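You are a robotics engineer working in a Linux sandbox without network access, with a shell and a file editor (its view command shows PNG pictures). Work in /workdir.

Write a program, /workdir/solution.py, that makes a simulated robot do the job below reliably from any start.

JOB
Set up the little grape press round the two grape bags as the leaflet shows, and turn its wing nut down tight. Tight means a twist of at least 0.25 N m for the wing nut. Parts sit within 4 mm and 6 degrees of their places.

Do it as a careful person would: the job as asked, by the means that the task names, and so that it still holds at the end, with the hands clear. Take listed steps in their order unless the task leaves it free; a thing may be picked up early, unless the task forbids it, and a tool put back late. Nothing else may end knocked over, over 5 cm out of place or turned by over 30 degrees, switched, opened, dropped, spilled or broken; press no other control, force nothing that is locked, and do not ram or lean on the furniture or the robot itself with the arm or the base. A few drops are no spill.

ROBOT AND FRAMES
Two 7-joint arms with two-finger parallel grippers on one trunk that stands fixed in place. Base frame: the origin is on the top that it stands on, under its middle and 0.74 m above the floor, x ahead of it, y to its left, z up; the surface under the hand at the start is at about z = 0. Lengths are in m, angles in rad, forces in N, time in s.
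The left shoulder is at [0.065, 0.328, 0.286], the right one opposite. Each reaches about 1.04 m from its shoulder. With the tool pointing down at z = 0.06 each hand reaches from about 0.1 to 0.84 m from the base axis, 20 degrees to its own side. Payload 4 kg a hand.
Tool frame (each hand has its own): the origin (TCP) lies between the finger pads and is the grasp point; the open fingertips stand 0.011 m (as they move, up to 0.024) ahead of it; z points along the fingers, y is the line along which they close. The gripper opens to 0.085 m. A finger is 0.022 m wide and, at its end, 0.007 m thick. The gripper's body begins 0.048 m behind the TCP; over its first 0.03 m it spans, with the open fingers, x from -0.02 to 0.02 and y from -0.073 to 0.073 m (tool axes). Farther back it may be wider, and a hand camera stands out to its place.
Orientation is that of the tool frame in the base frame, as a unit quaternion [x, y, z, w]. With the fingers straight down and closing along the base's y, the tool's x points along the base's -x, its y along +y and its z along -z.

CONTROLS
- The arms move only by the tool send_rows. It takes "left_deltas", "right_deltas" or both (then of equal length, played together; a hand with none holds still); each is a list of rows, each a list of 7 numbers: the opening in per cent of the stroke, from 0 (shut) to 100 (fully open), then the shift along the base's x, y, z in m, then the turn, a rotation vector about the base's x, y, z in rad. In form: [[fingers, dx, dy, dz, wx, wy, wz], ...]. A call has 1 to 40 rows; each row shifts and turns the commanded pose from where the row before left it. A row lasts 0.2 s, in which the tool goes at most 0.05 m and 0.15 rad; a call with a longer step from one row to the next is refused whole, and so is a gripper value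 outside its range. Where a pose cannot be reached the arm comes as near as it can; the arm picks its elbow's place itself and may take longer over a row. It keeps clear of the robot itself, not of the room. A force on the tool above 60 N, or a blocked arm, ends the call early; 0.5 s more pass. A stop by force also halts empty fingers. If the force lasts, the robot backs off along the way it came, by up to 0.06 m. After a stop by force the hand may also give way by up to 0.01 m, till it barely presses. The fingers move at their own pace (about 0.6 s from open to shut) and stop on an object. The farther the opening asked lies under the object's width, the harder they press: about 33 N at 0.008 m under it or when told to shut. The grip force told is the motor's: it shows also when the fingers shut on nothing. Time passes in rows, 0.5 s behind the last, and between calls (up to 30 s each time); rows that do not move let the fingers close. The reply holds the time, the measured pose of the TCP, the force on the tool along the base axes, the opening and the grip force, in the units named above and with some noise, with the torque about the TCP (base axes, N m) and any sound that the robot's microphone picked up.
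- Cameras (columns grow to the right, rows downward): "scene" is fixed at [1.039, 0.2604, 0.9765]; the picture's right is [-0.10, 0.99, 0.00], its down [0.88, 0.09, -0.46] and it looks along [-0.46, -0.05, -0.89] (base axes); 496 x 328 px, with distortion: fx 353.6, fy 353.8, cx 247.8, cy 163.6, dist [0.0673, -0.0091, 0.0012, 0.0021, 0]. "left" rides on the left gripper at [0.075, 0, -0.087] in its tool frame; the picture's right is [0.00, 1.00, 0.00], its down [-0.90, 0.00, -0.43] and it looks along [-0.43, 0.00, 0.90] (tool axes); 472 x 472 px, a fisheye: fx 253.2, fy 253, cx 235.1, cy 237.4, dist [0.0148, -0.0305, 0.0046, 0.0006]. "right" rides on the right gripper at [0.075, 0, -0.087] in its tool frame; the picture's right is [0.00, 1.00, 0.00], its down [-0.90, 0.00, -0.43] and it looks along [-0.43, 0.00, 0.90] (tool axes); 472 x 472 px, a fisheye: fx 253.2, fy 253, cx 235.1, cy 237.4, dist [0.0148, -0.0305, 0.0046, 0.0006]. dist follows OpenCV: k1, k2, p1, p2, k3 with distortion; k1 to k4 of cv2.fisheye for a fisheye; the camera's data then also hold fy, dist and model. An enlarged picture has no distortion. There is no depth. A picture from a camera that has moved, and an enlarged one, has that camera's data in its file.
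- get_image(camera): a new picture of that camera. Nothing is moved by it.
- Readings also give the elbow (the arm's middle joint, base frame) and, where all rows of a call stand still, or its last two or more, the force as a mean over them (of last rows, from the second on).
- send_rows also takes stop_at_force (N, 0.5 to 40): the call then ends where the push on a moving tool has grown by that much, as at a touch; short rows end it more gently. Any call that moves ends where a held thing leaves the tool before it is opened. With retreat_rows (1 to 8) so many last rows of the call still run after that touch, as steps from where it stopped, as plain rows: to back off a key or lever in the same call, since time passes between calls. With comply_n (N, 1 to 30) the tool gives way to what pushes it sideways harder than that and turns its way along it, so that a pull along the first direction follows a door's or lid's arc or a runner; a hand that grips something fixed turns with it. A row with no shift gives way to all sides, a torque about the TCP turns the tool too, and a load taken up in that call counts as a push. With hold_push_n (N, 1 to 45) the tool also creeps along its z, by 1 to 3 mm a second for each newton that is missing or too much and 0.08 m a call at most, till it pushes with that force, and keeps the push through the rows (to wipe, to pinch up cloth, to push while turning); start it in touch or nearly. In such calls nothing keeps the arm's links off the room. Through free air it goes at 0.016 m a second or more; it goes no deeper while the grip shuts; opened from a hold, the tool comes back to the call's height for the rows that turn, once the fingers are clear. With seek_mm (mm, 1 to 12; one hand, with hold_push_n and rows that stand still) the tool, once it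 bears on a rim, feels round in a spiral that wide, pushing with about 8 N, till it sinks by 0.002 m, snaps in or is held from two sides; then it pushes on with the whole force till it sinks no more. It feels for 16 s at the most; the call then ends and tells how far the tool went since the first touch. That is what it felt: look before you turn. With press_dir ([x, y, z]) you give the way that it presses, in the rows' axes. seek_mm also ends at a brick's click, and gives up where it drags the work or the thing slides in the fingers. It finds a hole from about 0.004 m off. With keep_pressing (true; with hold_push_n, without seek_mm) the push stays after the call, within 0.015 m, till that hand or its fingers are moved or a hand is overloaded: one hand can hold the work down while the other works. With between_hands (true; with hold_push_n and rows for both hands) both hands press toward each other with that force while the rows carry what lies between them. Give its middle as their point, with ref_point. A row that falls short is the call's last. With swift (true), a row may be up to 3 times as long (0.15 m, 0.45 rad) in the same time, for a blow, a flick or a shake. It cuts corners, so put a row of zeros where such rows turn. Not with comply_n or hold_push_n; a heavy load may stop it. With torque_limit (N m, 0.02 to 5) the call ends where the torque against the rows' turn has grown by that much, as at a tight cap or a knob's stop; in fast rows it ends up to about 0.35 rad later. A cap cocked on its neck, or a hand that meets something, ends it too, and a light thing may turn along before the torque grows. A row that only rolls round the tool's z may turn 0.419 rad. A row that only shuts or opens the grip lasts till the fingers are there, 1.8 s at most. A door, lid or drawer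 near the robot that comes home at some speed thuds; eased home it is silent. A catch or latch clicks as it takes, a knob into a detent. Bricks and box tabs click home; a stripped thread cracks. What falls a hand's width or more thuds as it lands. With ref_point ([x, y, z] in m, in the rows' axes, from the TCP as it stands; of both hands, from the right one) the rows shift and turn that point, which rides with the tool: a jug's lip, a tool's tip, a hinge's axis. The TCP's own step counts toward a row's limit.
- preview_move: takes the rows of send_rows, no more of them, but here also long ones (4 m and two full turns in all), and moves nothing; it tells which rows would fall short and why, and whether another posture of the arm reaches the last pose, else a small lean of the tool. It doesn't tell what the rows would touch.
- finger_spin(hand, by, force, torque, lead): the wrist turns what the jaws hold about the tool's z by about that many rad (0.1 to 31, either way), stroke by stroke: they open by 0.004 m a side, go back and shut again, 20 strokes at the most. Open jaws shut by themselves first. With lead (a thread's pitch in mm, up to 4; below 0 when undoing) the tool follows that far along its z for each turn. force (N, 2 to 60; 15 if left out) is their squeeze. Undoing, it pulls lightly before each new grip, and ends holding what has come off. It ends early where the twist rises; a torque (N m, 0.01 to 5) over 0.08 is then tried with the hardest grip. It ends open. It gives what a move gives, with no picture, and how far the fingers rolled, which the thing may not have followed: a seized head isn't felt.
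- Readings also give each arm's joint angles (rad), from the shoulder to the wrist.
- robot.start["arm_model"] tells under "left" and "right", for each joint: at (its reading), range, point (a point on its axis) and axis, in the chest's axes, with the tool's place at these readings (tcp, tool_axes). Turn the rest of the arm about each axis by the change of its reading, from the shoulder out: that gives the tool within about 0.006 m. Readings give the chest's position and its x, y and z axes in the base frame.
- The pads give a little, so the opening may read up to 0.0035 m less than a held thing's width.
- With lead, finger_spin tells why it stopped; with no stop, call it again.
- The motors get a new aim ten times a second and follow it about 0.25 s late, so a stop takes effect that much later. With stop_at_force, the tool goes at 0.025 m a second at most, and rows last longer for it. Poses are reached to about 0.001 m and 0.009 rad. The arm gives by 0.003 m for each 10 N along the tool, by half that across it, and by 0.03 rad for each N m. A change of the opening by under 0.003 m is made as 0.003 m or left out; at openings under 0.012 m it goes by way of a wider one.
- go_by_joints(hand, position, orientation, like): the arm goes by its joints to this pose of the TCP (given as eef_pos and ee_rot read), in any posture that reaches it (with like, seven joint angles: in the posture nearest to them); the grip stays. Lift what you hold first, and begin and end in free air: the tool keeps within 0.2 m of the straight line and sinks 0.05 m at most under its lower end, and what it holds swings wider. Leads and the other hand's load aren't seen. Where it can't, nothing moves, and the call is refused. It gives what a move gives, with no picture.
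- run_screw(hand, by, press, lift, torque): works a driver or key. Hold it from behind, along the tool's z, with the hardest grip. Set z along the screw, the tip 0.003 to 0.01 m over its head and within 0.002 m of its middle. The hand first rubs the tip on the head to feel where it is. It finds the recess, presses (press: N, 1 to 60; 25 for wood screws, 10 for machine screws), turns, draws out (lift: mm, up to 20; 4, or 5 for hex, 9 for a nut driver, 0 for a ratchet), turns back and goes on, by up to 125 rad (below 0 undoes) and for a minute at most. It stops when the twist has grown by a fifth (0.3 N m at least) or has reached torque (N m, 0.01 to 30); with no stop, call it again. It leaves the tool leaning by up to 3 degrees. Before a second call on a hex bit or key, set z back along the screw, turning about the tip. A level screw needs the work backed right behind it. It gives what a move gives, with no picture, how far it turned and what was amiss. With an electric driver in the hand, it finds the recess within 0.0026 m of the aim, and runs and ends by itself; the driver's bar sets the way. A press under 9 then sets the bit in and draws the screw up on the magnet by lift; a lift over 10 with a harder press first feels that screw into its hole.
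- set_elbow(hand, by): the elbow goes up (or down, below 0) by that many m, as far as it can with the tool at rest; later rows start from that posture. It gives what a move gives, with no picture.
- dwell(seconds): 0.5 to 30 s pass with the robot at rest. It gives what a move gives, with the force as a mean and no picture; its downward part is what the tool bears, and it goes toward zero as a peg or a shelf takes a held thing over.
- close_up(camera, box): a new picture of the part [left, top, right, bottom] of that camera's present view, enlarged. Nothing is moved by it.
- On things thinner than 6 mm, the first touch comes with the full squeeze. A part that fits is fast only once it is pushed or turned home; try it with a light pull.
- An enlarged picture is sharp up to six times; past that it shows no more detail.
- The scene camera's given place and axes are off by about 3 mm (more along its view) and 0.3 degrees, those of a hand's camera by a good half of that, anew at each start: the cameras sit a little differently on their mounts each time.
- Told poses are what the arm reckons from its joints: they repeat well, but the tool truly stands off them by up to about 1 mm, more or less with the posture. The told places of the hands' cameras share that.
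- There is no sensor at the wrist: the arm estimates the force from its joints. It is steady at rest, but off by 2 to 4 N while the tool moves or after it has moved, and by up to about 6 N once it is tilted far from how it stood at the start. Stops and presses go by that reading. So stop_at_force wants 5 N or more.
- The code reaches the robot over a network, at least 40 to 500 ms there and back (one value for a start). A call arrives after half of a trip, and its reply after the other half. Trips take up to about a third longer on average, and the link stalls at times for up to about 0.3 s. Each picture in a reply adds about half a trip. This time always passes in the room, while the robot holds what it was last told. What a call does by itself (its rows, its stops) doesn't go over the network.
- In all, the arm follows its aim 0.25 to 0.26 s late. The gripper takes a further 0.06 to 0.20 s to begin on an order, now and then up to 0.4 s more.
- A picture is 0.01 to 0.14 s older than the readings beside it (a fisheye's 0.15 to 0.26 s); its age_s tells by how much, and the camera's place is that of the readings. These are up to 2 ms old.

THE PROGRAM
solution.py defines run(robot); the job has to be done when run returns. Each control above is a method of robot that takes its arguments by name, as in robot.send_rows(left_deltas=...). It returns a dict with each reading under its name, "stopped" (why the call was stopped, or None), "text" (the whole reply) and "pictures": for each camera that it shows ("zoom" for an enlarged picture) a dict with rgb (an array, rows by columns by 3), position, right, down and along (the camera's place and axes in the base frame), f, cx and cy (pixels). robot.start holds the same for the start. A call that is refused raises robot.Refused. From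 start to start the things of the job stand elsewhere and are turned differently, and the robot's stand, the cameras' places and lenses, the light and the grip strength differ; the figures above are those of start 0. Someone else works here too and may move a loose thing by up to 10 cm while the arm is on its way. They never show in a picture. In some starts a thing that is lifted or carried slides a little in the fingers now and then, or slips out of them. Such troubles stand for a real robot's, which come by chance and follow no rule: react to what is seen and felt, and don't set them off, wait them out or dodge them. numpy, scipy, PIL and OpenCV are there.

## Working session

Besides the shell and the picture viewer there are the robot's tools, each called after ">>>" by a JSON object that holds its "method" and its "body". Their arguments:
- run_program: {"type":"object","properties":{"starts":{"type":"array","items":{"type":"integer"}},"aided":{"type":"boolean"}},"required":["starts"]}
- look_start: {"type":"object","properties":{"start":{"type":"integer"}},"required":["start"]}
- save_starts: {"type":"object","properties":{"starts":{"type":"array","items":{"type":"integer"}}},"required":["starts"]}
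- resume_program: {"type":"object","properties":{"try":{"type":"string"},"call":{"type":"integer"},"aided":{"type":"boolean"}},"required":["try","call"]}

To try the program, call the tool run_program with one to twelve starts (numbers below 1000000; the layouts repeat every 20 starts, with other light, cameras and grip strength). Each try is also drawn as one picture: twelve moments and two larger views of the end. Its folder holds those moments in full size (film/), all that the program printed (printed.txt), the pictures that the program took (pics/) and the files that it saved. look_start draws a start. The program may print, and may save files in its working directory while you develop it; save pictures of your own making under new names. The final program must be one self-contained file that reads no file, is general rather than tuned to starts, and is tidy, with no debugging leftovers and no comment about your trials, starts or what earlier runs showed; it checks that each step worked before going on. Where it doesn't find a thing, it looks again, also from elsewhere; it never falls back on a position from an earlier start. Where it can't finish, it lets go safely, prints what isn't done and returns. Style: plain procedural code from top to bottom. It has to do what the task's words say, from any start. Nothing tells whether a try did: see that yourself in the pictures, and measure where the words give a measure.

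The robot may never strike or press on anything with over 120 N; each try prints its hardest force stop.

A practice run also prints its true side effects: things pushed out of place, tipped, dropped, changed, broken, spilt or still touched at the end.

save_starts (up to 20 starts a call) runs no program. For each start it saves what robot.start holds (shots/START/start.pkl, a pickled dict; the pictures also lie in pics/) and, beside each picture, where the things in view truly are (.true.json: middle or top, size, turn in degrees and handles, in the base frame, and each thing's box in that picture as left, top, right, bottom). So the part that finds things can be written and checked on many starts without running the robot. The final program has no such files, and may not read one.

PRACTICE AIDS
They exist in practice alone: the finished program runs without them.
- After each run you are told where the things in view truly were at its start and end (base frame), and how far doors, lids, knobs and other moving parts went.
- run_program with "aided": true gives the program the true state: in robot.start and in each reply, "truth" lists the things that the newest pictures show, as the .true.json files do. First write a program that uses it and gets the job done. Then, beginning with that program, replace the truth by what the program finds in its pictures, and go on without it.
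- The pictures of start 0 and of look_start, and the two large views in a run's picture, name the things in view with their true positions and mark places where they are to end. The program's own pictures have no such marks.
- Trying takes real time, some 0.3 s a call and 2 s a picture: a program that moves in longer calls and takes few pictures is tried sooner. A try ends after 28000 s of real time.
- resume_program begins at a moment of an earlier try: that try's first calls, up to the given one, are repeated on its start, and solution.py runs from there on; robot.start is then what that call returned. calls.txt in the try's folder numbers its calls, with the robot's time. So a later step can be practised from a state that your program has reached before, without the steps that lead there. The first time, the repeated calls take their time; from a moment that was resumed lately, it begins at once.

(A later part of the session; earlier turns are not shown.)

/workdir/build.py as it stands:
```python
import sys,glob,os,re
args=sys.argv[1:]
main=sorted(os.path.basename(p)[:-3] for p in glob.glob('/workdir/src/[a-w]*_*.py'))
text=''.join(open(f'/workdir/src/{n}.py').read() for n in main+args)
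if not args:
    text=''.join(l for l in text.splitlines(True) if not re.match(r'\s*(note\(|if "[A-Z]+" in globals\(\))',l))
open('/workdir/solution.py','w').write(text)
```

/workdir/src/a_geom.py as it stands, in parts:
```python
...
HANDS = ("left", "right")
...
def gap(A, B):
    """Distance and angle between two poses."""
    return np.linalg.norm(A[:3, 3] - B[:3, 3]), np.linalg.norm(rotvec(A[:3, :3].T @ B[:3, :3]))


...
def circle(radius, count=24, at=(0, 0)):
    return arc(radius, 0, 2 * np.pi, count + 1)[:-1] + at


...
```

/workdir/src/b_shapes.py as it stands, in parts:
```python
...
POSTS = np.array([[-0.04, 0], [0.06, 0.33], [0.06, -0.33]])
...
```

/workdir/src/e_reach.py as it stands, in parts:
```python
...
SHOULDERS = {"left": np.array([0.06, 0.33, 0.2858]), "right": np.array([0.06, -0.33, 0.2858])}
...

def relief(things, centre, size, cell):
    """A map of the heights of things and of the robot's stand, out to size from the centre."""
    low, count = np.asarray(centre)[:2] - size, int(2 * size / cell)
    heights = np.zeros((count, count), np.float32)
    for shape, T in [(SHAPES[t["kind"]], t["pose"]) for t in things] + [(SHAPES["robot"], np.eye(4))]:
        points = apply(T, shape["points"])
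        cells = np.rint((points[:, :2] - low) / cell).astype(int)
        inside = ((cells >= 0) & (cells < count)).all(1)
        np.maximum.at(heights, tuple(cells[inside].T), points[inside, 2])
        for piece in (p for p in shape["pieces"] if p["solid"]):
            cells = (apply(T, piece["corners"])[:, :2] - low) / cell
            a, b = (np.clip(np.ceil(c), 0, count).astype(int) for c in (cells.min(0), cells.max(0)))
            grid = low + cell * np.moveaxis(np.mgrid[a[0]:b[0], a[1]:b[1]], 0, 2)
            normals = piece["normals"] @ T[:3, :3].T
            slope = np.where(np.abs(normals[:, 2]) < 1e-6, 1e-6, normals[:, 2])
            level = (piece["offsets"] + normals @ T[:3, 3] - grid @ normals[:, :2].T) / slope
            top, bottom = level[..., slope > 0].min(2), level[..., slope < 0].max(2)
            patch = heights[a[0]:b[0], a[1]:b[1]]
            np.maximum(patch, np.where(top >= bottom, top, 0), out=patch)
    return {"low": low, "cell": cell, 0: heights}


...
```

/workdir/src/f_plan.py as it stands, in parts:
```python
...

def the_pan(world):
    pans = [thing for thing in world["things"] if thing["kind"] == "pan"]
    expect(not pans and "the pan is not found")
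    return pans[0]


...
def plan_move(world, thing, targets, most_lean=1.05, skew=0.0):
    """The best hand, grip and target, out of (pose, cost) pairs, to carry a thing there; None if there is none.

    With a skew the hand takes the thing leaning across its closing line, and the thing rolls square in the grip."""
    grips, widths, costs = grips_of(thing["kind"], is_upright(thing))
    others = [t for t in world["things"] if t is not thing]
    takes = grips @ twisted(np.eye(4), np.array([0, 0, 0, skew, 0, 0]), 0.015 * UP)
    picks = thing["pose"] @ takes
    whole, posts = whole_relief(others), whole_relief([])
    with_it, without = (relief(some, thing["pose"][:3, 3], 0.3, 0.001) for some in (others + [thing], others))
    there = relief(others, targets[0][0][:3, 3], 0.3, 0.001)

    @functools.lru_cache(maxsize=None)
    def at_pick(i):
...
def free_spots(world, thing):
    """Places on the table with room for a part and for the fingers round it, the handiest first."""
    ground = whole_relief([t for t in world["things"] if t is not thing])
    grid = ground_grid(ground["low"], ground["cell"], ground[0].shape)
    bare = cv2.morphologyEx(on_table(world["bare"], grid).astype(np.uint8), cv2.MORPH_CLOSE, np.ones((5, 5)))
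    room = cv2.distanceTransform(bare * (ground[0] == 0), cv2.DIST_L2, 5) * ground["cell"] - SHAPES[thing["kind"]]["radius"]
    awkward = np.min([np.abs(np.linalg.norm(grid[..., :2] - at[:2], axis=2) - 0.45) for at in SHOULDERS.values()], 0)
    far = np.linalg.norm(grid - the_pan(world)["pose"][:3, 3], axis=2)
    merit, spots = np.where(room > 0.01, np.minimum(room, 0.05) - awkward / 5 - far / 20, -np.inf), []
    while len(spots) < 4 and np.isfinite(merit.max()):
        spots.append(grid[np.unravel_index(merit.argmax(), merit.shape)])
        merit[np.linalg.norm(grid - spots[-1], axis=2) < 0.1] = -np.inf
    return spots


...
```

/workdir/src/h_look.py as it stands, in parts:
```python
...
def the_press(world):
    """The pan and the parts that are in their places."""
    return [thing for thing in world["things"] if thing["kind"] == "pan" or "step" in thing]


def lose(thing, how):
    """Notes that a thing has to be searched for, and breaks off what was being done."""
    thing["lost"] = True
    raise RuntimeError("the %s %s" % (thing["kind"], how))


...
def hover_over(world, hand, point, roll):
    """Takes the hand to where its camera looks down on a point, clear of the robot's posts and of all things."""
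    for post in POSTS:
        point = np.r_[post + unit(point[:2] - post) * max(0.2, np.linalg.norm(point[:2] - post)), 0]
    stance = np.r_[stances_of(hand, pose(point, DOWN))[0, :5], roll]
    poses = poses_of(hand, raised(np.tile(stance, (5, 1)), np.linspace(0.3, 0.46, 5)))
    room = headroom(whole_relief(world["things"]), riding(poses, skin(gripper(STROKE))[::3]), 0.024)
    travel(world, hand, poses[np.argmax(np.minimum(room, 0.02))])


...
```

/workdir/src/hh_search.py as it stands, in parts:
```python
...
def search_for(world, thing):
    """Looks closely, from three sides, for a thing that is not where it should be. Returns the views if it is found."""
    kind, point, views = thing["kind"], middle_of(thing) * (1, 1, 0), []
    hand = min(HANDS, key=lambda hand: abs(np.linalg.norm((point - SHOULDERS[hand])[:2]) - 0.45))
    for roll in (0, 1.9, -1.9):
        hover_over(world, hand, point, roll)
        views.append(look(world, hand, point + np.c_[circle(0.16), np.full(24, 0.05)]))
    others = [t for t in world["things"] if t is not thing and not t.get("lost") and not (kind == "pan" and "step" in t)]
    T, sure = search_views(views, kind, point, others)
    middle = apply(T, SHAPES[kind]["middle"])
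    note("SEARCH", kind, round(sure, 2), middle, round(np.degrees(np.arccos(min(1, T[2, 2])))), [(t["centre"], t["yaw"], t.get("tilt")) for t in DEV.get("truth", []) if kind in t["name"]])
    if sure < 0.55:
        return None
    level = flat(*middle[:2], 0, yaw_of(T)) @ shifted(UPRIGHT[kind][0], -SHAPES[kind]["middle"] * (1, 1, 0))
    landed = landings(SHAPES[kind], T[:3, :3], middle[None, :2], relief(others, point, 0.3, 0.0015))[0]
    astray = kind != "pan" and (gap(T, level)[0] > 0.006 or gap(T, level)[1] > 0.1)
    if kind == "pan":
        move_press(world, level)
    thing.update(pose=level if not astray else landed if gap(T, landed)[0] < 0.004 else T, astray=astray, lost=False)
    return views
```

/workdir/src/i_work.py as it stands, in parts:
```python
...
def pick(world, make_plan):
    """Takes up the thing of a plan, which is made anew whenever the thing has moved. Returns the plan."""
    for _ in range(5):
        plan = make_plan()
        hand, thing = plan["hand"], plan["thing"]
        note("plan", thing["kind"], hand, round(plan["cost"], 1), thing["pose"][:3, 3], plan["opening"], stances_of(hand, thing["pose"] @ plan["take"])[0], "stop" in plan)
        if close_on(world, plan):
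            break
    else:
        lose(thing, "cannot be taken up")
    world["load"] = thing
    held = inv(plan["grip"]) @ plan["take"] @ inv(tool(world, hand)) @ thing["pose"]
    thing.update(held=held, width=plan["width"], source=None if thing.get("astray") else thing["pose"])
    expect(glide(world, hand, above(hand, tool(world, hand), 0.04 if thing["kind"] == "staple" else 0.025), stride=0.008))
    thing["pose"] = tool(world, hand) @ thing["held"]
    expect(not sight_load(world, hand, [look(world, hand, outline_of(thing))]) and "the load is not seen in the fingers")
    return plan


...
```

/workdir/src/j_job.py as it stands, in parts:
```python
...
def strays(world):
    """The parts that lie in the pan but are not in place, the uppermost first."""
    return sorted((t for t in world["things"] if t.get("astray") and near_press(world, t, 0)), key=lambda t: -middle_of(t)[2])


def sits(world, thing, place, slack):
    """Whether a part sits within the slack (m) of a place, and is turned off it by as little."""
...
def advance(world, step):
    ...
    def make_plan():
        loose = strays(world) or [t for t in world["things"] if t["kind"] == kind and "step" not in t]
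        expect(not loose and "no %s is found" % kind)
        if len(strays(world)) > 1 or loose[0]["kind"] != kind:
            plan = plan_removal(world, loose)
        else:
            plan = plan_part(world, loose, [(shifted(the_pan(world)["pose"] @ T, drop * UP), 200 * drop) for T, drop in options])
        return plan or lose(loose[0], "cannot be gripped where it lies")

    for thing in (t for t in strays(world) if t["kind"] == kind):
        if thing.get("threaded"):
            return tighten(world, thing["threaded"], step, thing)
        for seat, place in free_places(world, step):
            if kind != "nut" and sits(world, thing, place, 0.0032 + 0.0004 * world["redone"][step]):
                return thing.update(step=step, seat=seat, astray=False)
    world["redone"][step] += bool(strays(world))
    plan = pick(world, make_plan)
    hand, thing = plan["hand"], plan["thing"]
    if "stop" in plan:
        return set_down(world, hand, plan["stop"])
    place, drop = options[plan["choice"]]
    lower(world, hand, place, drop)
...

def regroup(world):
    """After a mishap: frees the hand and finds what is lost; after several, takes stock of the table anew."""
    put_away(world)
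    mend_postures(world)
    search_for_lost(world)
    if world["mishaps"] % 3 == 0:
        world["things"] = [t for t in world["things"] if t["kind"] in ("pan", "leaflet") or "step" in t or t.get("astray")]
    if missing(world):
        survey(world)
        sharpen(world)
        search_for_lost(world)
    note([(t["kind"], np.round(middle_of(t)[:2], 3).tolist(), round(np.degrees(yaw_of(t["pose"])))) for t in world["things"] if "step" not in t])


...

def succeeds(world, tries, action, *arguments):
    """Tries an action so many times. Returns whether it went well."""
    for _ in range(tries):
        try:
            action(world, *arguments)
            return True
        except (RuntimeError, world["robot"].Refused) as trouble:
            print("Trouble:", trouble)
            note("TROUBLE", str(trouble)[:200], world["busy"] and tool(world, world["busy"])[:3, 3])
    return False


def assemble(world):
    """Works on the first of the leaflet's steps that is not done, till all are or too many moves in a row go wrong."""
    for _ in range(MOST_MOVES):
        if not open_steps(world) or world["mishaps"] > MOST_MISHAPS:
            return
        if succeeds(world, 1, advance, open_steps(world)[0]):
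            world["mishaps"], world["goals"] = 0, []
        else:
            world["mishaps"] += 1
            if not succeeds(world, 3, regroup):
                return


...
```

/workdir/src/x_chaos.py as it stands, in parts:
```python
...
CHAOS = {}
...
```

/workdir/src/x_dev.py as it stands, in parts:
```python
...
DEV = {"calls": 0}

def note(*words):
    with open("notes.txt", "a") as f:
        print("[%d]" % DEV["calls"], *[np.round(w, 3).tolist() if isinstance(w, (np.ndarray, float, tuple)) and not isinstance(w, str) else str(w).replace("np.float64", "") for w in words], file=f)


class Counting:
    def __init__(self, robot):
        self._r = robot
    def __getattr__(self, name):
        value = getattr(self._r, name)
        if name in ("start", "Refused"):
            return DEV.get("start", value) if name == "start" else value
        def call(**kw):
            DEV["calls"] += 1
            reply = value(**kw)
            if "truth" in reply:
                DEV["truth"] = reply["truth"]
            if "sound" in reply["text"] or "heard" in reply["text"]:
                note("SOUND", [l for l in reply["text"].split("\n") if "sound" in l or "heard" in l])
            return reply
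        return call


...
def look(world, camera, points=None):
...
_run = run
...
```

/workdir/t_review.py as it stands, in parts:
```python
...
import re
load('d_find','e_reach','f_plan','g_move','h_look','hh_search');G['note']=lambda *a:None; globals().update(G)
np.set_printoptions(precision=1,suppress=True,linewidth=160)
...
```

>>> {"method": "run_program", "body": {"starts": [3,9,12,15], "aided": true}}

```text
start 3: the program crashed; ended at 125 s after 44 calls; force stops 0; side effects: grape half0 is still touched; picture: runs/020_start3/film.png
truly, at the start (base frame, m): press pan middle [0.377, 0.201, 0.105], turned -134.0 degrees; basket half middle [0.134, 0.116, 0.05], turned -128.0 degrees; staple middle [0.522, -0.016, 0.033], turned 135.0 degrees; grape bag middle [0.27, 0.045, 0.025], turned -85.0 degrees; press board middle [0.312, -0.145, 0.015], turned 128.0 degrees; press block middle [0.358, -0.048, 0.011], turned 165.0 degrees; press block middle [0.219, -0.3, 0.011], turned -103.0 degrees; basket half middle [0.49, 0.38, 0.05], turned 138.0 degrees; staple middle [0.581, 0.044, 0.033], turned 135.0 degrees; grape bag middle [0.614, 0.247, 0.025], turned -154.0 degrees; press board middle [0.7, 0.349, 0.015], turned 116.0 degrees; press block middle [0.622, 0.466, 0.011], turned -129.0 degrees; press block middle [0.83, 0.415, 0.011], turned -38.0 degrees; thrust plate middle [0.142, -0.206, 0.013], turned 1.0 degrees; wing nut middle [0.689, 0.595, 0.017], turned -58.0 degrees; leaflet middle [0.353, 0.575, 0.133], turned 48.0 degrees
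truly, at the end (base frame, m): press pan middle [0.377, 0.201, 0.105], turned -134.0 degrees; basket half middle [0.135, 0.115, 0.076], turned -127.0 degrees; staple middle [0.522, -0.016, 0.033], turned 135.0 degrees; grape bag middle [0.27, 0.045, 0.025], turned -85.0 degrees; press board middle [0.312, -0.145, 0.015], turned 128.0 degrees; press block middle [0.358, -0.048, 0.011], turned 165.0 degrees; press block middle [0.219, -0.3, 0.011], turned -103.0 degrees; basket half middle [0.49, 0.38, 0.05], turned 138.0 degrees; staple middle [0.581, 0.044, 0.033], turned 135.0 degrees; grape bag middle [0.614, 0.247, 0.025], turned -154.0 degrees; press board middle [0.7, 0.349, 0.015], turned 116.0 degrees; press block middle [0.622, 0.466, 0.011], turned -129.0 degrees; press block middle [0.83, 0.415, 0.011], turned -38.0 degrees; thrust plate middle [0.142, -0.206, 0.013], turned 1.0 degrees; wing nut middle [0.689, 0.595, 0.017], turned -58.0 degrees
Traceback (most recent call last):
  File "solution.py", line 2008, in run
    _run(Counting(robot))
    ~~~~^^^^^^^^^^^^^^^^^
  File "solution.py", line 1957, in run
    assemble(world)
    ~~~~~~~~^^^^^^^
  File "solution.py", line 1944, in assemble
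    if succeeds(world, 1, advance, open_steps(world)[0]):
       ~~~~~~~~^^^^^^^^^^^^^^^^^^^^^^^^^^^^^^^^^^^^^^^^^
  File "solution.py", line 1931, in succeeds
    action(world, *arguments)
    ~~~~~~^^^^^^^^^^^^^^^^^^^
  File "solution.py", line 1840, in advance
    lower(world, hand, place, drop)
    ~~~~~^^^^^^^^^^^^^^^^^^^^^^^^^^
  File "solution.py", line 2046, in lower
    chaos_drop(world, hand, spec, place)
    ~~~~~~~~~~^^^^^^^^^^^^^^^^^^^^^^^^^^
  File "solution.py", line 2033, in chaos_drop
    note("CHAOS", kind, spec)
    ~~~~^^^^^^^^^^^^^^^^^^^^^
  File "solution.py", line 1973, in note
    print("[%d]" % DEV["calls"], *[np.round(w, 3).tolist() if isinstance(w, (np.ndarray, float, tuple)) and not isinstance(w, str) else str(w).replace("np.float64", "") for w in words], file=f)
                                   ~~~~~~~~^^^^^^
ValueError: setting an array element with a sequence. The requested array has an inhomogeneous shape after 1 dimensions. The detected shape was (3,) + inhomogeneous part.

start 9: the program crashed; ended at 142 s after 45 calls; force stops 0; side effects: grape half0 is still touched; picture: runs/020_start9/film.png
truly, at the start (base frame, m): press pan middle [0.426, 0.14, 0.105], turned 45.0 degrees; basket half middle [0.15, 0.076, 0.05], turned 101.0 degrees; staple middle [0.522, -0.016, 0.033], turned 135.0 degrees; grape bag middle [0.32, -0.021, 0.025], turned 169.0 degrees; press board middle [0.238, -0.161, 0.015], turned 36.0 degrees; press block middle [0.439, -0.09, 0.011], turned -46.0 degrees; press block middle [0.358, -0.166, 0.011], turned 52.0 degrees; basket half middle [0.514, 0.436, 0.05], turned -135.0 degrees; staple middle [0.581, 0.044, 0.033], turned 135.0 degrees; grape bag middle [0.585, 0.271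, 0.025], turned -149.0 degrees; press board middle [0.783, 0.271, 0.015], turned 45.0 degrees; press block middle [0.468, 0.301, 0.011], turned -44.0 degrees; press block middle [0.698, 0.394, 0.011], turned -125.0 degrees; thrust plate middle [0.08, -0.111, 0.013], turned 106.0 degrees; wing nut middle [0.659, 0.569, 0.017], turned 151.0 degrees; leaflet middle [0.384, 0.588, 0.133], turned 52.0 degrees
truly, at the end (base frame, m): press pan middle [0.426, 0.14, 0.105], turned 45.0 degrees; basket half middle [0.149, 0.075, 0.076], turned 101.0 degrees; staple middle [0.522, -0.016, 0.033], turned 135.0 degrees; grape bag middle [0.32, -0.021, 0.025], turned 169.0 degrees; press board middle [0.238, -0.161, 0.015], turned 36.0 degrees; press block middle [0.439, -0.09, 0.011], turned -46.0 degrees; press block middle [0.358, -0.166, 0.011], turned 52.0 degrees; basket half middle [0.514, 0.436, 0.05], turned -135.0 degrees; staple middle [0.581, 0.044, 0.033], turned 135.0 degrees; grape bag middle [0.585, 0.271, 0.025], turned -149.0 degrees; press board middle [0.783, 0.271, 0.015], turned 45.0 degrees; press block middle [0.468, 0.301, 0.011], turned -44.0 degrees; press block middle [0.698, 0.394, 0.011], turned -125.0 degrees; thrust plate middle [0.08, -0.111, 0.013], turned 106.0 degrees; wing nut middle [0.659, 0.569, 0.017], turned 151.0 degrees; leaflet middle [0.384, 0.588, 0.133], turned 52.0 degrees
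Traceback (most recent call last):
  File "solution.py", line 2008, in run
    _run(Counting(robot))
    ~~~~^^^^^^^^^^^^^^^^^
  File "solution.py", line 1957, in run
    assemble(world)
    ~~~~~~~~^^^^^^^
  File "solution.py", line 1944, in assemble
    if succeeds(world, 1, advance, open_steps(world)[0]):
       ~~~~~~~~^^^^^^^^^^^^^^^^^^^^^^^^^^^^^^^^^^^^^^^^^
  File "solution.py", line 1931, in succeeds
    action(world, *arguments)
    ~~~~~~^^^^^^^^^^^^^^^^^^^
  File "solution.py", line 1840, in advance
    lower(world, hand, place, drop)
    ~~~~~^^^^^^^^^^^^^^^^^^^^^^^^^^
  File "solution.py", line 2046, in lower
    chaos_drop(world, hand, spec, place)
    ~~~~~~~~~~^^^^^^^^^^^^^^^^^^^^^^^^^^
  File "solution.py", line 2033, in chaos_drop
    note("CHAOS", kind, spec)
    ~~~~^^^^^^^^^^^^^^^^^^^^^
  File "solution.py", line 1973, in note
    print("[%d]" % DEV["calls"], *[np.round(w, 3).tolist() if isinstance(w, (np.ndarray, float, tuple)) and not isinstance(w, str) else str(w).replace("np.float64", "") for w in words], file=f)
                                   ~~~~~~~~^^^^^^
ValueError: setting an array element with a sequence. The requested array has an inhomogeneous shape after 1 dimensions. The detected shape was (3,) + inhomogeneous part.

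start 12: the program crashed; ended at 144 s after 45 calls; force stops 0; side effects: grape half0 is still touched; picture: runs/020_start12/film.png
truly, at the start (base frame, m): press pan middle [0.343, 0.315, 0.105], turned 90.0 degrees; basket half middle [0.304, 0.06, 0.05], turned 84.0 degrees; staple middle [0.58, 0.258, 0.033], turned -180.0 degrees; grape bag middle [0.424, 0.089, 0.025], turned 89.0 degrees; press board middle [0.495, -0.065, 0.015], turned -75.0 degrees; press block middle [0.539, 0.117, 0.011], turned 117.0 degrees; press block middle [0.396, -0.219, 0.011], turned -4.0 degrees; basket half middle [0.32, 0.508, 0.05], turned -161.0 degrees; staple middle [0.58, 0.342, 0.033], turned -180.0 degrees; grape bag middle [0.528, 0.563, 0.025], turned -23.0 degrees; press board middle [0.409, 0.708, 0.015], turned 97.0 degrees; press block middle [0.566, 0.457, 0.011], turned 120.0 degrees; press block middle [0.511, 0.718, 0.011], turned -164.0 degrees; thrust plate middle [0.216, -0.203, 0.013], turned 161.0 degrees; wing nut middle [0.279, 0.758, 0.017], turned 141.0 degrees; leaflet middle [0.066, 0.604, 0.133], turned 92.0 degrees
truly, at the end (base frame, m): press pan middle [0.343, 0.315, 0.105], turned 90.0 degrees; basket half middle [0.304, 0.059, 0.075], turned 83.0 degrees; staple middle [0.58, 0.258, 0.033], turned -180.0 degrees; grape bag middle [0.424, 0.089, 0.025], turned 89.0 degrees; press board middle [0.495, -0.065, 0.015], turned -75.0 degrees; press block middle [0.539, 0.117, 0.011], turned 117.0 degrees; press block middle [0.396, -0.219, 0.011], turned -4.0 degrees; basket half middle [0.32, 0.508, 0.05], turned -161.0 degrees; staple middle [0.58, 0.342, 0.033], turned -180.0 degrees; grape bag middle [0.528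, 0.563, 0.025], turned -23.0 degrees; press board middle [0.409, 0.708, 0.015], turned 97.0 degrees; press block middle [0.566, 0.457, 0.011], turned 120.0 degrees; press block middle [0.511, 0.718, 0.011], turned -164.0 degrees; thrust plate middle [0.216, -0.203, 0.013], turned 161.0 degrees; wing nut middle [0.279, 0.758, 0.017], turned 141.0 degrees; leaflet middle [0.066, 0.604, 0.133], turned 92.0 degrees
Traceback (most recent call last):
  File "solution.py", line 2008, in run
    _run(Counting(robot))
    ~~~~^^^^^^^^^^^^^^^^^
  File "solution.py", line 1957, in run
    assemble(world)
    ~~~~~~~~^^^^^^^
  File "solution.py", line 1944, in assemble
    if succeeds(world, 1, advance, open_steps(world)[0]):
       ~~~~~~~~^^^^^^^^^^^^^^^^^^^^^^^^^^^^^^^^^^^^^^^^^
  File "solution.py", line 1931, in succeeds
    action(world, *arguments)
    ~~~~~~^^^^^^^^^^^^^^^^^^^
  File "solution.py", line 1840, in advance
    lower(world, hand, place, drop)
    ~~~~~^^^^^^^^^^^^^^^^^^^^^^^^^^
  File "solution.py", line 2046, in lower
    chaos_drop(world, hand, spec, place)
    ~~~~~~~~~~^^^^^^^^^^^^^^^^^^^^^^^^^^
  File "solution.py", line 2033, in chaos_drop
    note("CHAOS", kind, spec)
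    ~~~~^^^^^^^^^^^^^^^^^^^^^
  File "solution.py", line 1973, in note
    print("[%d]" % DEV["calls"], *[np.round(w, 3).tolist() if isinstance(w, (np.ndarray, float, tuple)) and not isinstance(w, str) else str(w).replace("np.float64", "") for w in words], file=f)
                                   ~~~~~~~~^^^^^^
ValueError: setting an array element with a sequence. The requested array has an inhomogeneous shape after 1 dimensions. The detected shape was (3,) + inhomogeneous part.

start 15: the program crashed; ended at 115 s after 44 calls; force stops 0; side effects: grape half1 is still touched; picture: runs/020_start15/film.png
truly, at the start (base frame, m): press pan middle [0.344, 0.295, 0.105], turned 87.0 degrees; basket half middle [0.3, 0.035, 0.05], turned -87.0 degrees; staple middle [0.58, 0.258, 0.033], turned 180.0 degrees; grape bag middle [0.422, 0.079, 0.025], turned 162.0 degrees; press board middle [0.391, -0.186, 0.015], turned 56.0 degrees; press block middle [0.58, 0.132, 0.011], turned 24.0 degrees; press block middle [0.58, -0.003, 0.011], turned 141.0 degrees; basket half middle [0.318, 0.575, 0.05], turned -65.0 degrees; staple middle [0.58, 0.342, 0.033], turned 180.0 degrees; grape bag middle [0.533, 0.51, 0.025], turned -80.0 degrees; press board middle [0.44, 0.682, 0.015], turned 89.0 degrees; press block middle [0.51, 0.355, 0.011], turned 99.0 degrees; press block middle [0.556, 0.65, 0.011], turned -128.0 degrees; thrust plate middle [0.248, -0.198, 0.013], turned -55.0 degrees; wing nut middle [0.534, 0.797, 0.017], turned -134.0 degrees; leaflet middle [0.088, 0.641, 0.133], turned 90.0 degrees
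truly, at the end (base frame, m): press pan middle [0.344, 0.295, 0.105], turned 87.0 degrees; basket half middle [0.3, 0.035, 0.05], turned -87.0 degrees; staple middle [0.58, 0.258, 0.033], turned 180.0 degrees; grape bag middle [0.422, 0.079, 0.025], turned 162.0 degrees; press board middle [0.391, -0.186, 0.015], turned 56.0 degrees; press block middle [0.58, 0.132, 0.011], turned 24.0 degrees; press block middle [0.58, -0.003, 0.011], turned 141.0 degrees; basket half middle [0.318, 0.575, 0.075], turned -67.0 degrees; staple middle [0.58, 0.342, 0.033], turned 180.0 degrees; grape bag middle [0.533, 0.51, 0.025], turned -80.0 degrees; press board middle [0.44, 0.682, 0.015], turned 89.0 degrees; press block middle [0.51, 0.355, 0.011], turned 99.0 degrees; press block middle [0.556, 0.65, 0.011], turned -128.0 degrees; thrust plate middle [0.248, -0.198, 0.013], turned -55.0 degrees; wing nut middle [0.534, 0.797, 0.017], turned -134.0 degrees; leaflet middle [0.088, 0.641, 0.133], turned 90.0 degrees
Traceback (most recent call last):
  File "solution.py", line 2008, in run
    _run(Counting(robot))
    ~~~~^^^^^^^^^^^^^^^^^
  File "solution.py", line 1957, in run
    assemble(world)
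    ~~~~~~~~^^^^^^^
  File "solution.py", line 1944, in assemble
    if succeeds(world, 1, advance, open_steps(world)[0]):
       ~~~~~~~~^^^^^^^^^^^^^^^^^^^^^^^^^^^^^^^^^^^^^^^^^
  File "solution.py", line 1931, in succeeds
    action(world, *arguments)
    ~~~~~~^^^^^^^^^^^^^^^^^^^
  File "solution.py", line 1840, in advance
    lower(world, hand, place, drop)
    ~~~~~^^^^^^^^^^^^^^^^^^^^^^^^^^
  File "solution.py", line 2046, in lower
    chaos_drop(world, hand, spec, place)
    ~~~~~~~~~~^^^^^^^^^^^^^^^^^^^^^^^^^^
  File "solution.py", line 2033, in chaos_drop
    note("CHAOS", kind, spec)
    ~~~~^^^^^^^^^^^^^^^^^^^^^
  File "solution.py", line 1973, in note
    print("[%d]" % DEV["calls"], *[np.round(w, 3).tolist() if isinstance(w, (np.ndarray, float, tuple)) and not isinstance(w, str) else str(w).replace("np.float64", "") for w in words], file=f)
                                   ~~~~~~~~^^^^^^
ValueError: setting an array element with a sequence. The requested array has an inhomogeneous shape after 1 dimensions. The detected shape was (3,) + inhomogeneous part.
```

```bash
cd /workdir && python - <<'EOF'
s=open('/workdir/src/x_dev.py').read()
i=s.index('def note(');j=s.index('class Counting')
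s=s[:i]+'''def _word(w):
    try:
        if isinstance(w, (np.ndarray, float, tuple)):
            return np.round(w, 3).tolist()
    except Exception:
        pass
    return str(w).replace("np.float64", "")


def note(*words):
    with open("notes.txt", "a") as f:
        print("[%d]" % DEV["calls"], *map(_word, words), file=f)


'''+s[j:]
s=s.replace('''    _run(Counting(robot))
''','''    try:
        _run(Counting(robot))
    except Exception:
        import traceback
        note("CRASH", traceback.format_exc())
        print("CRASH", traceback.format_exc()[-300:])
''')
open('/workdir/src/x_dev.py','w').write(s)
EOF
cat > n.sh <<'EOF'
#!/bin/bash
# n.sh RUN [pattern]
grep -E "${2:-CHAOS|SEARCH|TROUBLE|CRASH|plan|check|review|missed|tight}" runs/$1/notes.txt | cut -c1-${3:-170}
EOF
chmod +x n.sh; python build.py x_dev x_chaos x_c1 && python -c "import solution"
```

```text
(no output)
```

>>> {"method": "run_program", "body": {"starts": [3,12], "aided": true}}

```text
start 3: the program ran to its end; ended at 260 s after 95 calls; force stops 0; side effects: none; picture: runs/021_start3/film.png
truly, at the start (base frame, m): press pan middle [0.377, 0.201, 0.105], turned -134.0 degrees; basket half middle [0.134, 0.116, 0.05], turned -128.0 degrees; staple middle [0.522, -0.016, 0.033], turned 135.0 degrees; grape bag middle [0.27, 0.045, 0.025], turned -85.0 degrees; press board middle [0.312, -0.145, 0.015], turned 128.0 degrees; press block middle [0.358, -0.048, 0.011], turned 165.0 degrees; press block middle [0.219, -0.3, 0.011], turned -103.0 degrees; basket half middle [0.49, 0.38, 0.05], turned 138.0 degrees; staple middle [0.581, 0.044, 0.033], turned 135.0 degrees; grape bag middle [0.614, 0.247, 0.025], turned -154.0 degrees; press board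 middle [0.7, 0.349, 0.015], turned 116.0 degrees; press block middle [0.622, 0.466, 0.011], turned -129.0 degrees; press block middle [0.83, 0.415, 0.011], turned -38.0 degrees; thrust plate middle [0.142, -0.206, 0.013], turned 1.0 degrees; wing nut middle [0.689, 0.595, 0.017], turned -58.0 degrees; leaflet middle [0.353, 0.575, 0.133], turned 48.0 degrees
truly, at the end (base frame, m): press pan middle [0.377, 0.201, 0.105], turned -134.0 degrees; basket half middle [0.414, 0.165, 0.09], turned -134.0 degrees; staple middle [0.522, -0.016, 0.033], turned 135.0 degrees; grape bag middle [0.27, 0.045, 0.025], turned -85.0 degrees; press board middle [0.312, -0.145, 0.015], turned 128.0 degrees; press block middle [0.358, -0.048, 0.011], turned 165.0 degrees; press block middle [0.219, -0.3, 0.011], turned -103.0 degrees; basket half middle [0.046, 0.16, 0.036], turned -106.0 degrees; staple middle [0.581, 0.044, 0.033], turned 135.0 degrees; grape bag middle [0.614, 0.247, 0.025], turned -154.0 degrees; press board middle [0.7, 0.349, 0.015], turned 116.0 degrees; press block middle [0.622, 0.466, 0.011], turned -129.0 degrees; press block middle [0.83, 0.415, 0.011], turned -38.0 degrees; thrust plate middle [0.142, -0.206, 0.013], turned 1.0 degrees; wing nut middle [0.689, 0.595, 0.017], turned -58.0 degrees; leaflet middle [0.353, 0.575, 0.133], turned 48.0 degrees
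Trouble: no free way for the left hand
Trouble: chaos drop
Trouble: no free way for the right hand
Trouble: no free way for the right hand
Trouble: no free way for the right hand
Not done: half (1), staple (2).

start 12: the program ran to its end; ended at 1417 s after 367 calls; force stops 0; side effects: none; picture: runs/021_start12/film.png
truly, at the start (base frame, m): press pan middle [0.343, 0.315, 0.105], turned 90.0 degrees; basket half middle [0.304, 0.06, 0.05], turned 84.0 degrees; staple middle [0.58, 0.258, 0.033], turned -180.0 degrees; grape bag middle [0.424, 0.089, 0.025], turned 89.0 degrees; press board middle [0.495, -0.065, 0.015], turned -75.0 degrees; press block middle [0.539, 0.117, 0.011], turned 117.0 degrees; press block middle [0.396, -0.219, 0.011], turned -4.0 degrees; basket half middle [0.32, 0.508, 0.05], turned -161.0 degrees; staple middle [0.58, 0.342, 0.033], turned -180.0 degrees; grape bag middle [0.528, 0.563, 0.025], turned -23.0 degrees; press board middle [0.409, 0.708, 0.015], turned 97.0 degrees; press block middle [0.566, 0.457, 0.011], turned 120.0 degrees; press block middle [0.511, 0.718, 0.011], turned -164.0 degrees; thrust plate middle [0.216, -0.203, 0.013], turned 161.0 degrees; wing nut middle [0.279, 0.758, 0.017], turned 141.0 degrees; leaflet middle [0.066, 0.604, 0.133], turned 92.0 degrees
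truly, at the end (base frame, m): press pan middle [0.343, 0.315, 0.105], turned 90.0 degrees; basket half middle [0.292, 0.315, 0.09], turned 90.0 degrees; staple middle [0.33, 0.4, 0.128], turned -90.0 degrees; grape bag middle [0.424, 0.089, 0.025], turned 89.0 degrees; press board middle [0.495, -0.065, 0.015], turned -75.0 degrees; press block middle [0.539, 0.117, 0.011], turned 117.0 degrees; press block middle [0.396, -0.219, 0.011], turned -4.0 degrees; basket half middle [0.369, 0.315, 0.09], turned -90.0 degrees; staple middle [0.322, 0.261, 0.069], turned -92.0 degrees; grape bag middle [0.528, 0.563, 0.025], turned -23.0 degrees; press board middle [0.409, 0.708, 0.015], turned 97.0 degrees; press block middle [0.566, 0.457, 0.011], turned 120.0 degrees; press block middle [0.511, 0.718, 0.011], turned -164.0 degrees; thrust plate middle [0.216, -0.203, 0.013], turned 161.0 degrees; wing nut middle [0.279, 0.758, 0.017], turned 141.0 degrees; leaflet middle [0.066, 0.604, 0.133], turned 92.0 degrees
Trouble: chaos drop
Trouble: no free way for the right hand
Trouble: chaos drop
Trouble: chaos drop
Trouble: the staple cannot be gripped where it lies
Trouble: the staple cannot be gripped where it lies
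Trouble: the staple cannot be gripped where it lies
Trouble: the staple cannot be gripped where it lies
Trouble: the staple cannot be gripped where it lies
Trouble: the staple cannot be gripped where it lies
Trouble: the staple cannot be gripped where it lies
Trouble: the staple cannot be gripped where it lies
Not done: staple (1).
```

```bash
cd /workdir && ./n.sh 021_start3; echo; ./n.sh 021_start12 | head -32
```

```text
[35] plan half left 1.0 [0.102, 0.142, 0.0] 0.04 [-1.397, 0.315, 0.117, 0.0, 0.314, -0.678] False
[44] CHAOS half ('table', (-0.8, 0, 0), 0.01)
[44] TROUBLE no free way for the left hand [0.162, 0.1, 0.134]
[51] plan half right 1.0 [0.104, 0.139, 0.0] 0.04 [1.41, 0.351, 0.117, 0.0, -0.314, -0.342] False
[71] check half 0.93 290 [0.357, -0.332, -0.138] [-0.249, 0.103, 0.029]
[71] plan half left 1.2 [0.517, 0.412, 0.0] 0.04 [0.23, 0.343, 0.117, 0.0, 0.314, 2.334] False
[81] CHAOS half ('table', (-0.8, 0, 0), 0.01)
[87] TROUBLE chaos drop [0.072, 0.156, 0.149]
[91] TROUBLE no free way for the right hand [0.146, -0.638, 0.396]
[92] TROUBLE no free way for the right hand [0.146, -0.638, 0.396]
[93] TROUBLE no free way for the right hand [0.146, -0.638, 0.396]

[35] plan half right 1.0 [0.344, 0.058, 0.0] 0.04 [1.023, 0.363, 0.117, 0.0, -0.314, 0.27] False
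[45] CHAOS half ('table', (-0.8, 0, 0), 0.01)
[48] TROUBLE chaos drop [0.333, 0.062, 0.149]
[63] SEARCH half 0.84 [0.319, 0.03, 0.037] 90 [([0.32, 0.03, 0.036], 4.0, 90), ([0.32, 0.508, 0.05], -161.0, 0)]
[63] plan half left 1.0 [0.307, 0.545, 0.0] 0.04 [0.5, 0.421, 0.117, 0.0, 0.314, -0.001] False
[82] check half 0.89 989 [0.068, -1.147, -0.256] [-0.037, 0.055, -1.455]
[82] plan half right 8.0 [0.316, -0.02, 0.075] 0.028 [1.019, 0.608, 0.07, 0.031, 0.527, 0.635] True
[98] plan half right 1.8 [0.166, 0.124, 0.0] 0.03 [1.533, 0.416, 0.129, 0.0, -0.209, -0.332] False
[107] CHAOS half ('table', (-0.8, 0, 0), 0.01)
[107] TROUBLE no free way for the right hand [0.1, 0.146, 0.138]
[120] plan half left 2.0 [0.167, 0.127, 0.0] 0.04 [-1.46, 0.304, 0.117, 0.0, 0.314, -0.143] False
[152] check half 0.89 958 [0.091, -0.174, -0.145] [0.07, 0.342, 0.018]
[152] plan staple left 0.7 [0.579, 0.341, 0.004] 0.054 [0.021, 0.52, 0.094, 0.0, 0.0, -0.052] False
[161] CHAOS staple ('table', (0, 0, 0), 0.05)
[164] TROUBLE chaos drop [0.18, 0.104, 0.176]
[175] SEARCH staple 0.72 [0.181, 0.105, 0.029] 1 [([0.58, 0.258, 0.033], -180.0, 0), ([0.18, 0.105, 0.029], -127.0, 0)]
[175] plan staple left 0.7 [0.58, 0.26, 0.004] 0.054 [-0.134, 0.525, 0.094, 0.0, 0.0, 0.107] False
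[195] check staple 0.88 144 [1.373, -0.169, 0.186] [-0.061, -0.516, -1.021]
[195] plan staple right 0.8 [0.181, 0.105, 0.004] 0.054 [1.329, 0.419, 0.092, 0.0, -0.105, -0.397] False
[205] CHAOS staple ('press', (0, 0, 0), 0.02)
[208] TROUBLE chaos drop [0.323, 0.264, 0.285]
[220] SEARCH staple 0.73 [0.322, 0.261, 0.069] 0 [([0.33, 0.4, 0.128], -90.0, 0), ([0.322, 0.261, 0.069], -92.0, 0)]
[220] review half 0.91 0.91 2356 1.0
[220] review half 0.92 0.92 2294 0.583
[220] review staple 0.97 0.99 219 0.848
[220] TROUBLE the staple cannot be gripped where it lies [0.324, 0.266, 0.276]
[228] SEARCH staple 0.73 [0.322, 0.261, 0.069] 0 [([0.33, 0.4, 0.128], -90.0, 0), ([0.322, 0.261, 0.069], -92.0, 0)]
[228] review half 0.91 0.92 2237 1.183
[228] review half 0.91 0.92 2467 0.731
[228] review staple 0.89 0.88 269 0.434
[228] TROUBLE the staple cannot be gripped where it lies [0.322, 0.261, 0.277]
[236] SEARCH staple 0.73 [0.322, 0.261, 0.068] 0 [([0.33, 0.4, 0.128], -90.0, 0), ([0.322, 0.261, 0.069], -92.0, 0)]
```

```bash
cd /workdir && cat > ed.py <<'EOF'
def sub(fn, a, b):
    fn='/workdir/src/'+fn+'.py'; s=open(fn).read(); assert s.count(a)==1, (fn,s.count(a),a); open(fn,'w').write(s.replace(a,b))
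def cut(fn, a, b, new=''):
    fn='/workdir/src/'+fn+'.py'; s=open(fn).read(); i=s.index(a); j=s.index(b,i) if b else len(s); open(fn,'w').write(s[:i]+new+s[j:]); return s[i:j]
EOF
python - <<'EOF'
from ed import *
text=cut('j_job','def succeeds(','def assemble(')
sub('f_plan','def the_pan(',text+'def the_pan(')
sub('f_plan','''    far = np.linalg.norm(grid - the_pan(world)["pose"][:3, 3], axis=2)
''','''    awkward += 4 * np.maximum(0.28 - from_posts(grid), 0)
    far = np.linalg.norm(grid - the_pan(world)["pose"][:3, 3], axis=2)
''')
sub('e_reach','def relief(','''def from_posts(points):
    return np.linalg.norm(points[..., None, :2] - POSTS, axis=-1).min(-1)


def relief(''')
cut('h_look','    for post in POSTS:','    stance = np.r_[stances_of','''    spots = np.concatenate([circle(radius, 24, point[:2]) for radius in np.arange(0, 0.3, 0.015)])
    point = np.r_[spots[np.argmax((from_posts(spots) > 0.2) & (spots[:, 0] > min(0.06, point[0] - 1e-6)))], 0]
''')
cut('hh_search','    hand = min(HANDS, key','    others = [t for t in world','''    hands = sorted(HANDS, key=lambda hand: abs(np.linalg.norm((point - SHOULDERS[hand])[:2]) - 0.4))
    for hand, roll in itertools.product(hands, (0, 1.9, -1.9)):
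        if len(views) < 3 and succeeds(world, 1, hover_over, hand, point, roll):
            views.append(look(world, hand, point + np.c_[circle(0.16), np.full(24, 0.05)]))
    if not views:
        return None
''')
sub('hh_search','gap(T, level)[0] > 0.006','gap(T, level)[0] > 0.003')
sub('j_job','''            if kind != "nut" and sits(''','''            if kind != "nut" and not thing.get("in_the_way") and sits(''')
sub('i_work','''thing.update(held=held, width=plan["width"], source''','''thing.update(held=held, width=plan["width"], in_the_way=False, source''')
sub('j_job','''    if world["mishaps"] % 3 == 0:
''','''    if world["mishaps"] % 3 == 2 and strays(world) and not world["goals"]:
        open_up(world)
    if world["mishaps"] % 3 == 0:
''')
sub('j_job','''def regroup(''','''def open_up(world):
    """Marks the parts of the latest step to be taken off again, so that the fingers get at a stray."""
    placed = [thing for thing in the_press(world) if "step" in thing]
    latest = max((thing["step"] for thing in placed), default=None)
    for thing in placed:
        if thing["step"] == latest:
            del thing["step"]
            thing.update(astray=True, in_the_way=True)


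def regroup(''')
sub('j_job','''    if world["mishaps"] % 3 == 2 and strays(world) and not world["goals"]:
        open_up(world)
''','''    if any(thing.get("boxed_in", 0) > 1 for thing in strays(world)):
        open_up(world)
''')
sub('j_job','''        return plan or lose(loose[0], "cannot be gripped where it lies")
''','''        loose[0]["boxed_in"] = 0 if plan and plan["thing"] is loose[0] else loose[0].get("boxed_in", 0) + (not plan)
        return plan or lose(loose[0], "cannot be gripped where it lies")
''')
EOF
cat > src/x_c1.py <<'EOF'


STEPS = STEPS[0:3]
MOST_MISHAPS = 3
CHAOS.update(bag=[None, ("press", (0, 0, 0), 0.03)], half=[None, ("press", (0, 0, 0), 0.01)], staple=[("table", (0, 0.5, 0), 0.03), None, ("press", (0, 0.2, 0), 0.02)])
EOF
python build.py x_dev x_chaos x_c1 && python -c "import solution"
```

```text
(no output)
```

>>> {"method": "run_program", "body": {"starts": [4,9,13], "aided": true}}

```text
start 4: the program ran to its end; ended at 914 s after 351 calls; force stops 0; side effects: none; picture: runs/022_start4/film.png
truly, at the start (base frame, m): press pan middle [0.474, 0.111, 0.105], turned 39.0 degrees; basket half middle [0.165, 0.058, 0.05], turned -162.0 degrees; staple middle [0.557, -0.051, 0.033], turned 135.0 degrees; grape bag middle [0.329, -0.093, 0.025], turned -85.0 degrees; press board middle [0.208, -0.148, 0.015], turned 46.0 degrees; press block middle [0.515, -0.126, 0.011], turned -83.0 degrees; press block middle [0.427, -0.183, 0.011], turned 108.0 degrees; basket half middle [0.568, 0.393, 0.05], turned 48.0 degrees; staple middle [0.617, 0.008, 0.033], turned 135.0 degrees; grape bag middle [0.681, 0.204, 0.025], turned 84.0 degrees; press board middle [0.678, 0.341, 0.015], turned 38.0 degrees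; press block middle [0.712, 0.049, 0.011], turned 43.0 degrees; press block middle [0.795, 0.315, 0.011], turned 122.0 degrees; thrust plate middle [0.018, -0.149, 0.013], turned -87.0 degrees; wing nut middle [0.744, 0.521, 0.017], turned -58.0 degrees; leaflet middle [0.432, 0.505, 0.133], turned 45.0 degrees
truly, at the end (base frame, m): press pan middle [0.474, 0.111, 0.105], turned 39.0 degrees; basket half middle [0.441, 0.15, 0.09], turned 39.0 degrees; staple middle [0.531, 0.173, 0.128], turned 37.0 degrees; grape bag middle [0.485, 0.098, 0.065], turned -140.0 degrees; press board middle [0.208, -0.148, 0.015], turned 46.0 degrees; press block middle [0.515, -0.126, 0.011], turned -83.0 degrees; press block middle [0.427, -0.183, 0.011], turned 108.0 degrees; basket half middle [0.489, 0.089, 0.09], turned -141.0 degrees; staple middle [0.611, -0.032, 0.045], turned 71.0 degrees; grape bag middle [0.447, 0.144, 0.065], turned 40.0 degrees; press board middle [0.678, 0.341, 0.015], turned 38.0 degrees; press block middle [0.712, 0.049, 0.011], turned 43.0 degrees; press block middle [0.795, 0.315, 0.011], turned 122.0 degrees; thrust plate middle [0.018, -0.149, 0.013], turned -87.0 degrees; wing nut middle [0.744, 0.521, 0.017], turned -58.0 degrees
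Trouble: the left hand fell short of its goal
Trouble: the left hand fell short of its goal
Trouble: stopped in row 10 (left hand): the held thing left the tool; the commanded pose is now the measured one
Trouble: chaos drop
Trouble: chaos drop
Trouble: no staple is found
Trouble: no staple is found
Trouble: no staple is found
Not done: staple (1).

start 9: the program ran to its end; ended at 761 s after 256 calls; force stops 0; side effects: none; picture: runs/022_start9/film.png
truly, at the start (base frame, m): press pan middle [0.426, 0.14, 0.105], turned 45.0 degrees; basket half middle [0.15, 0.076, 0.05], turned 101.0 degrees; staple middle [0.522, -0.016, 0.033], turned 135.0 degrees; grape bag middle [0.32, -0.021, 0.025], turned 169.0 degrees; press board middle [0.238, -0.161, 0.015], turned 36.0 degrees; press block middle [0.439, -0.09, 0.011], turned -46.0 degrees; press block middle [0.358, -0.166, 0.011], turned 52.0 degrees; basket half middle [0.514, 0.436, 0.05], turned -135.0 degrees; staple middle [0.581, 0.044, 0.033], turned 135.0 degrees; grape bag middle [0.585, 0.271, 0.025], turned -149.0 degrees; press board middle [0.783, 0.271, 0.015], turned 45.0 degrees; press block middle [0.468, 0.301, 0.011], turned -44.0 degrees; press block middle [0.698, 0.394, 0.011], turned -125.0 degrees; thrust plate middle [0.08, -0.111, 0.013], turned 106.0 degrees; wing nut middle [0.659, 0.569, 0.017], turned 151.0 degrees; leaflet middle [0.384, 0.588, 0.133], turned 52.0 degrees
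truly, at the end (base frame, m): press pan middle [0.426, 0.14, 0.105], turned 45.0 degrees; basket half middle [0.391, 0.176, 0.09], turned 45.0 degrees; staple middle [0.523, -0.017, 0.032], turned 135.0 degrees; grape bag middle [0.439, 0.129, 0.065], turned 46.0 degrees; press board middle [0.238, -0.161, 0.015], turned 36.0 degrees; press block middle [0.439, -0.09, 0.011], turned -46.0 degrees; press block middle [0.358, -0.166, 0.011], turned 52.0 degrees; basket half middle [0.885, 0.395, 0.036], turned -152.0 degrees; staple middle [0.583, 0.043, 0.032], turned 135.0 degrees; grape bag middle [0.396, 0.169, 0.065], turned -135.0 degrees; press board middle [0.783, 0.271, 0.015], turned 45.0 degrees; press block middle [0.468, 0.301, 0.011], turned -44.0 degrees; press block middle [0.698, 0.394, 0.011], turned -125.0 degrees; thrust plate middle [0.08, -0.111, 0.013], turned 106.0 degrees; wing nut middle [0.659, 0.569, 0.017], turned 151.0 degrees; leaflet middle [0.385, 0.589, 0.133], turned 53.0 degrees
Trouble: the left hand fell short of its goal
Trouble: the left hand fell short of its goal
Trouble: chaos drop
Trouble: the left hand fell short of its goal
Trouble: the left hand fell short of its goal
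Trouble: the left hand fell short of its goal
Trouble: the left hand fell short of its goal
Trouble: the left hand fell short of its goal
Trouble: the left hand fell short of its goal
Trouble: the right hand fell short of its goal
Trouble: the right hand fell short of its goal
Trouble: the right hand fell short of its goal
Trouble: no half is found
Trouble: the left hand fell short of its goal
Trouble: the left hand fell short of its goal
Trouble: the left hand fell short of its goal
Trouble: the right hand fell short of its goal
Trouble: the right hand fell short of its goal
Trouble: the right hand fell short of its goal
Not done: half (1), staple (2).

start 13: the program ran to its end; ended at 676 s after 267 calls; force stops 0; side effects: none; picture: runs/022_start13/film.png
truly, at the start (base frame, m): press pan middle [0.402, 0.3, 0.105], turned 90.0 degrees; basket half middle [0.258, 0.079, 0.05], turned -52.0 degrees; staple middle [0.58, 0.258, 0.033], turned -180.0 degrees; grape bag middle [0.415, 0.129, 0.025], turned 1.0 degrees; press board middle [0.446, -0.042, 0.015], turned -119.0 degrees; press block middle [0.523, 0.158, 0.011], turned -178.0 degrees; press block middle [0.567, -0.046, 0.011], turned 161.0 degrees; basket half middle [0.264, 0.609, 0.05], turned -84.0 degrees; staple middle [0.58, 0.342, 0.033], turned -180.0 degrees; grape bag middle [0.185, 0.284, 0.025], turned 109.0 degrees; press board middle [0.409, 0.537, 0.015], turned 87.0 degrees; press block middle [0.595, 0.44, 0.011], turned -92.0 degrees; press block middle [0.512, 0.567, 0.011], turned 87.0 degrees; thrust plate middle [0.33, -0.202, 0.013], turned -106.0 degrees; wing nut middle [0.364, 0.745, 0.017], turned 85.0 degrees; leaflet middle [0.078, 0.617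, 0.133], turned 91.0 degrees
truly, at the end (base frame, m): press pan middle [0.402, 0.3, 0.105], turned 90.0 degrees; basket half middle [0.43, 0.3, 0.09], turned -90.0 degrees; staple middle [0.391, 0.215, 0.128], turned -90.0 degrees; grape bag middle [0.42, 0.301, 0.065], turned 90.0 degrees; press board middle [0.446, -0.042, 0.015], turned -119.0 degrees; press block middle [0.523, 0.158, 0.011], turned -178.0 degrees; press block middle [0.567, -0.046, 0.011], turned 161.0 degrees; basket half middle [0.352, 0.301, 0.09], turned 90.0 degrees; staple middle [0.391, 0.385, 0.128], turned -90.0 degrees; grape bag middle [0.36, 0.301, 0.065], turned 90.0 degrees; press board middle [0.409, 0.537, 0.015], turned 87.0 degrees; press block middle [0.595, 0.44, 0.011], turned -92.0 degrees; press block middle [0.512, 0.567, 0.011], turned 87.0 degrees; thrust plate middle [0.33, -0.202, 0.013], turned -106.0 degrees; wing nut middle [0.364, 0.745, 0.017], turned 85.0 degrees; leaflet middle [0.078, 0.617, 0.133], turned 91.0 degrees
Trouble: stopped in row 11 (left hand): the held thing left the tool; the commanded pose is now the measured one
Trouble: chaos drop
Trouble: chaos drop
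Trouble: chaos drop
The press is set up and its wing nut is tight.
```

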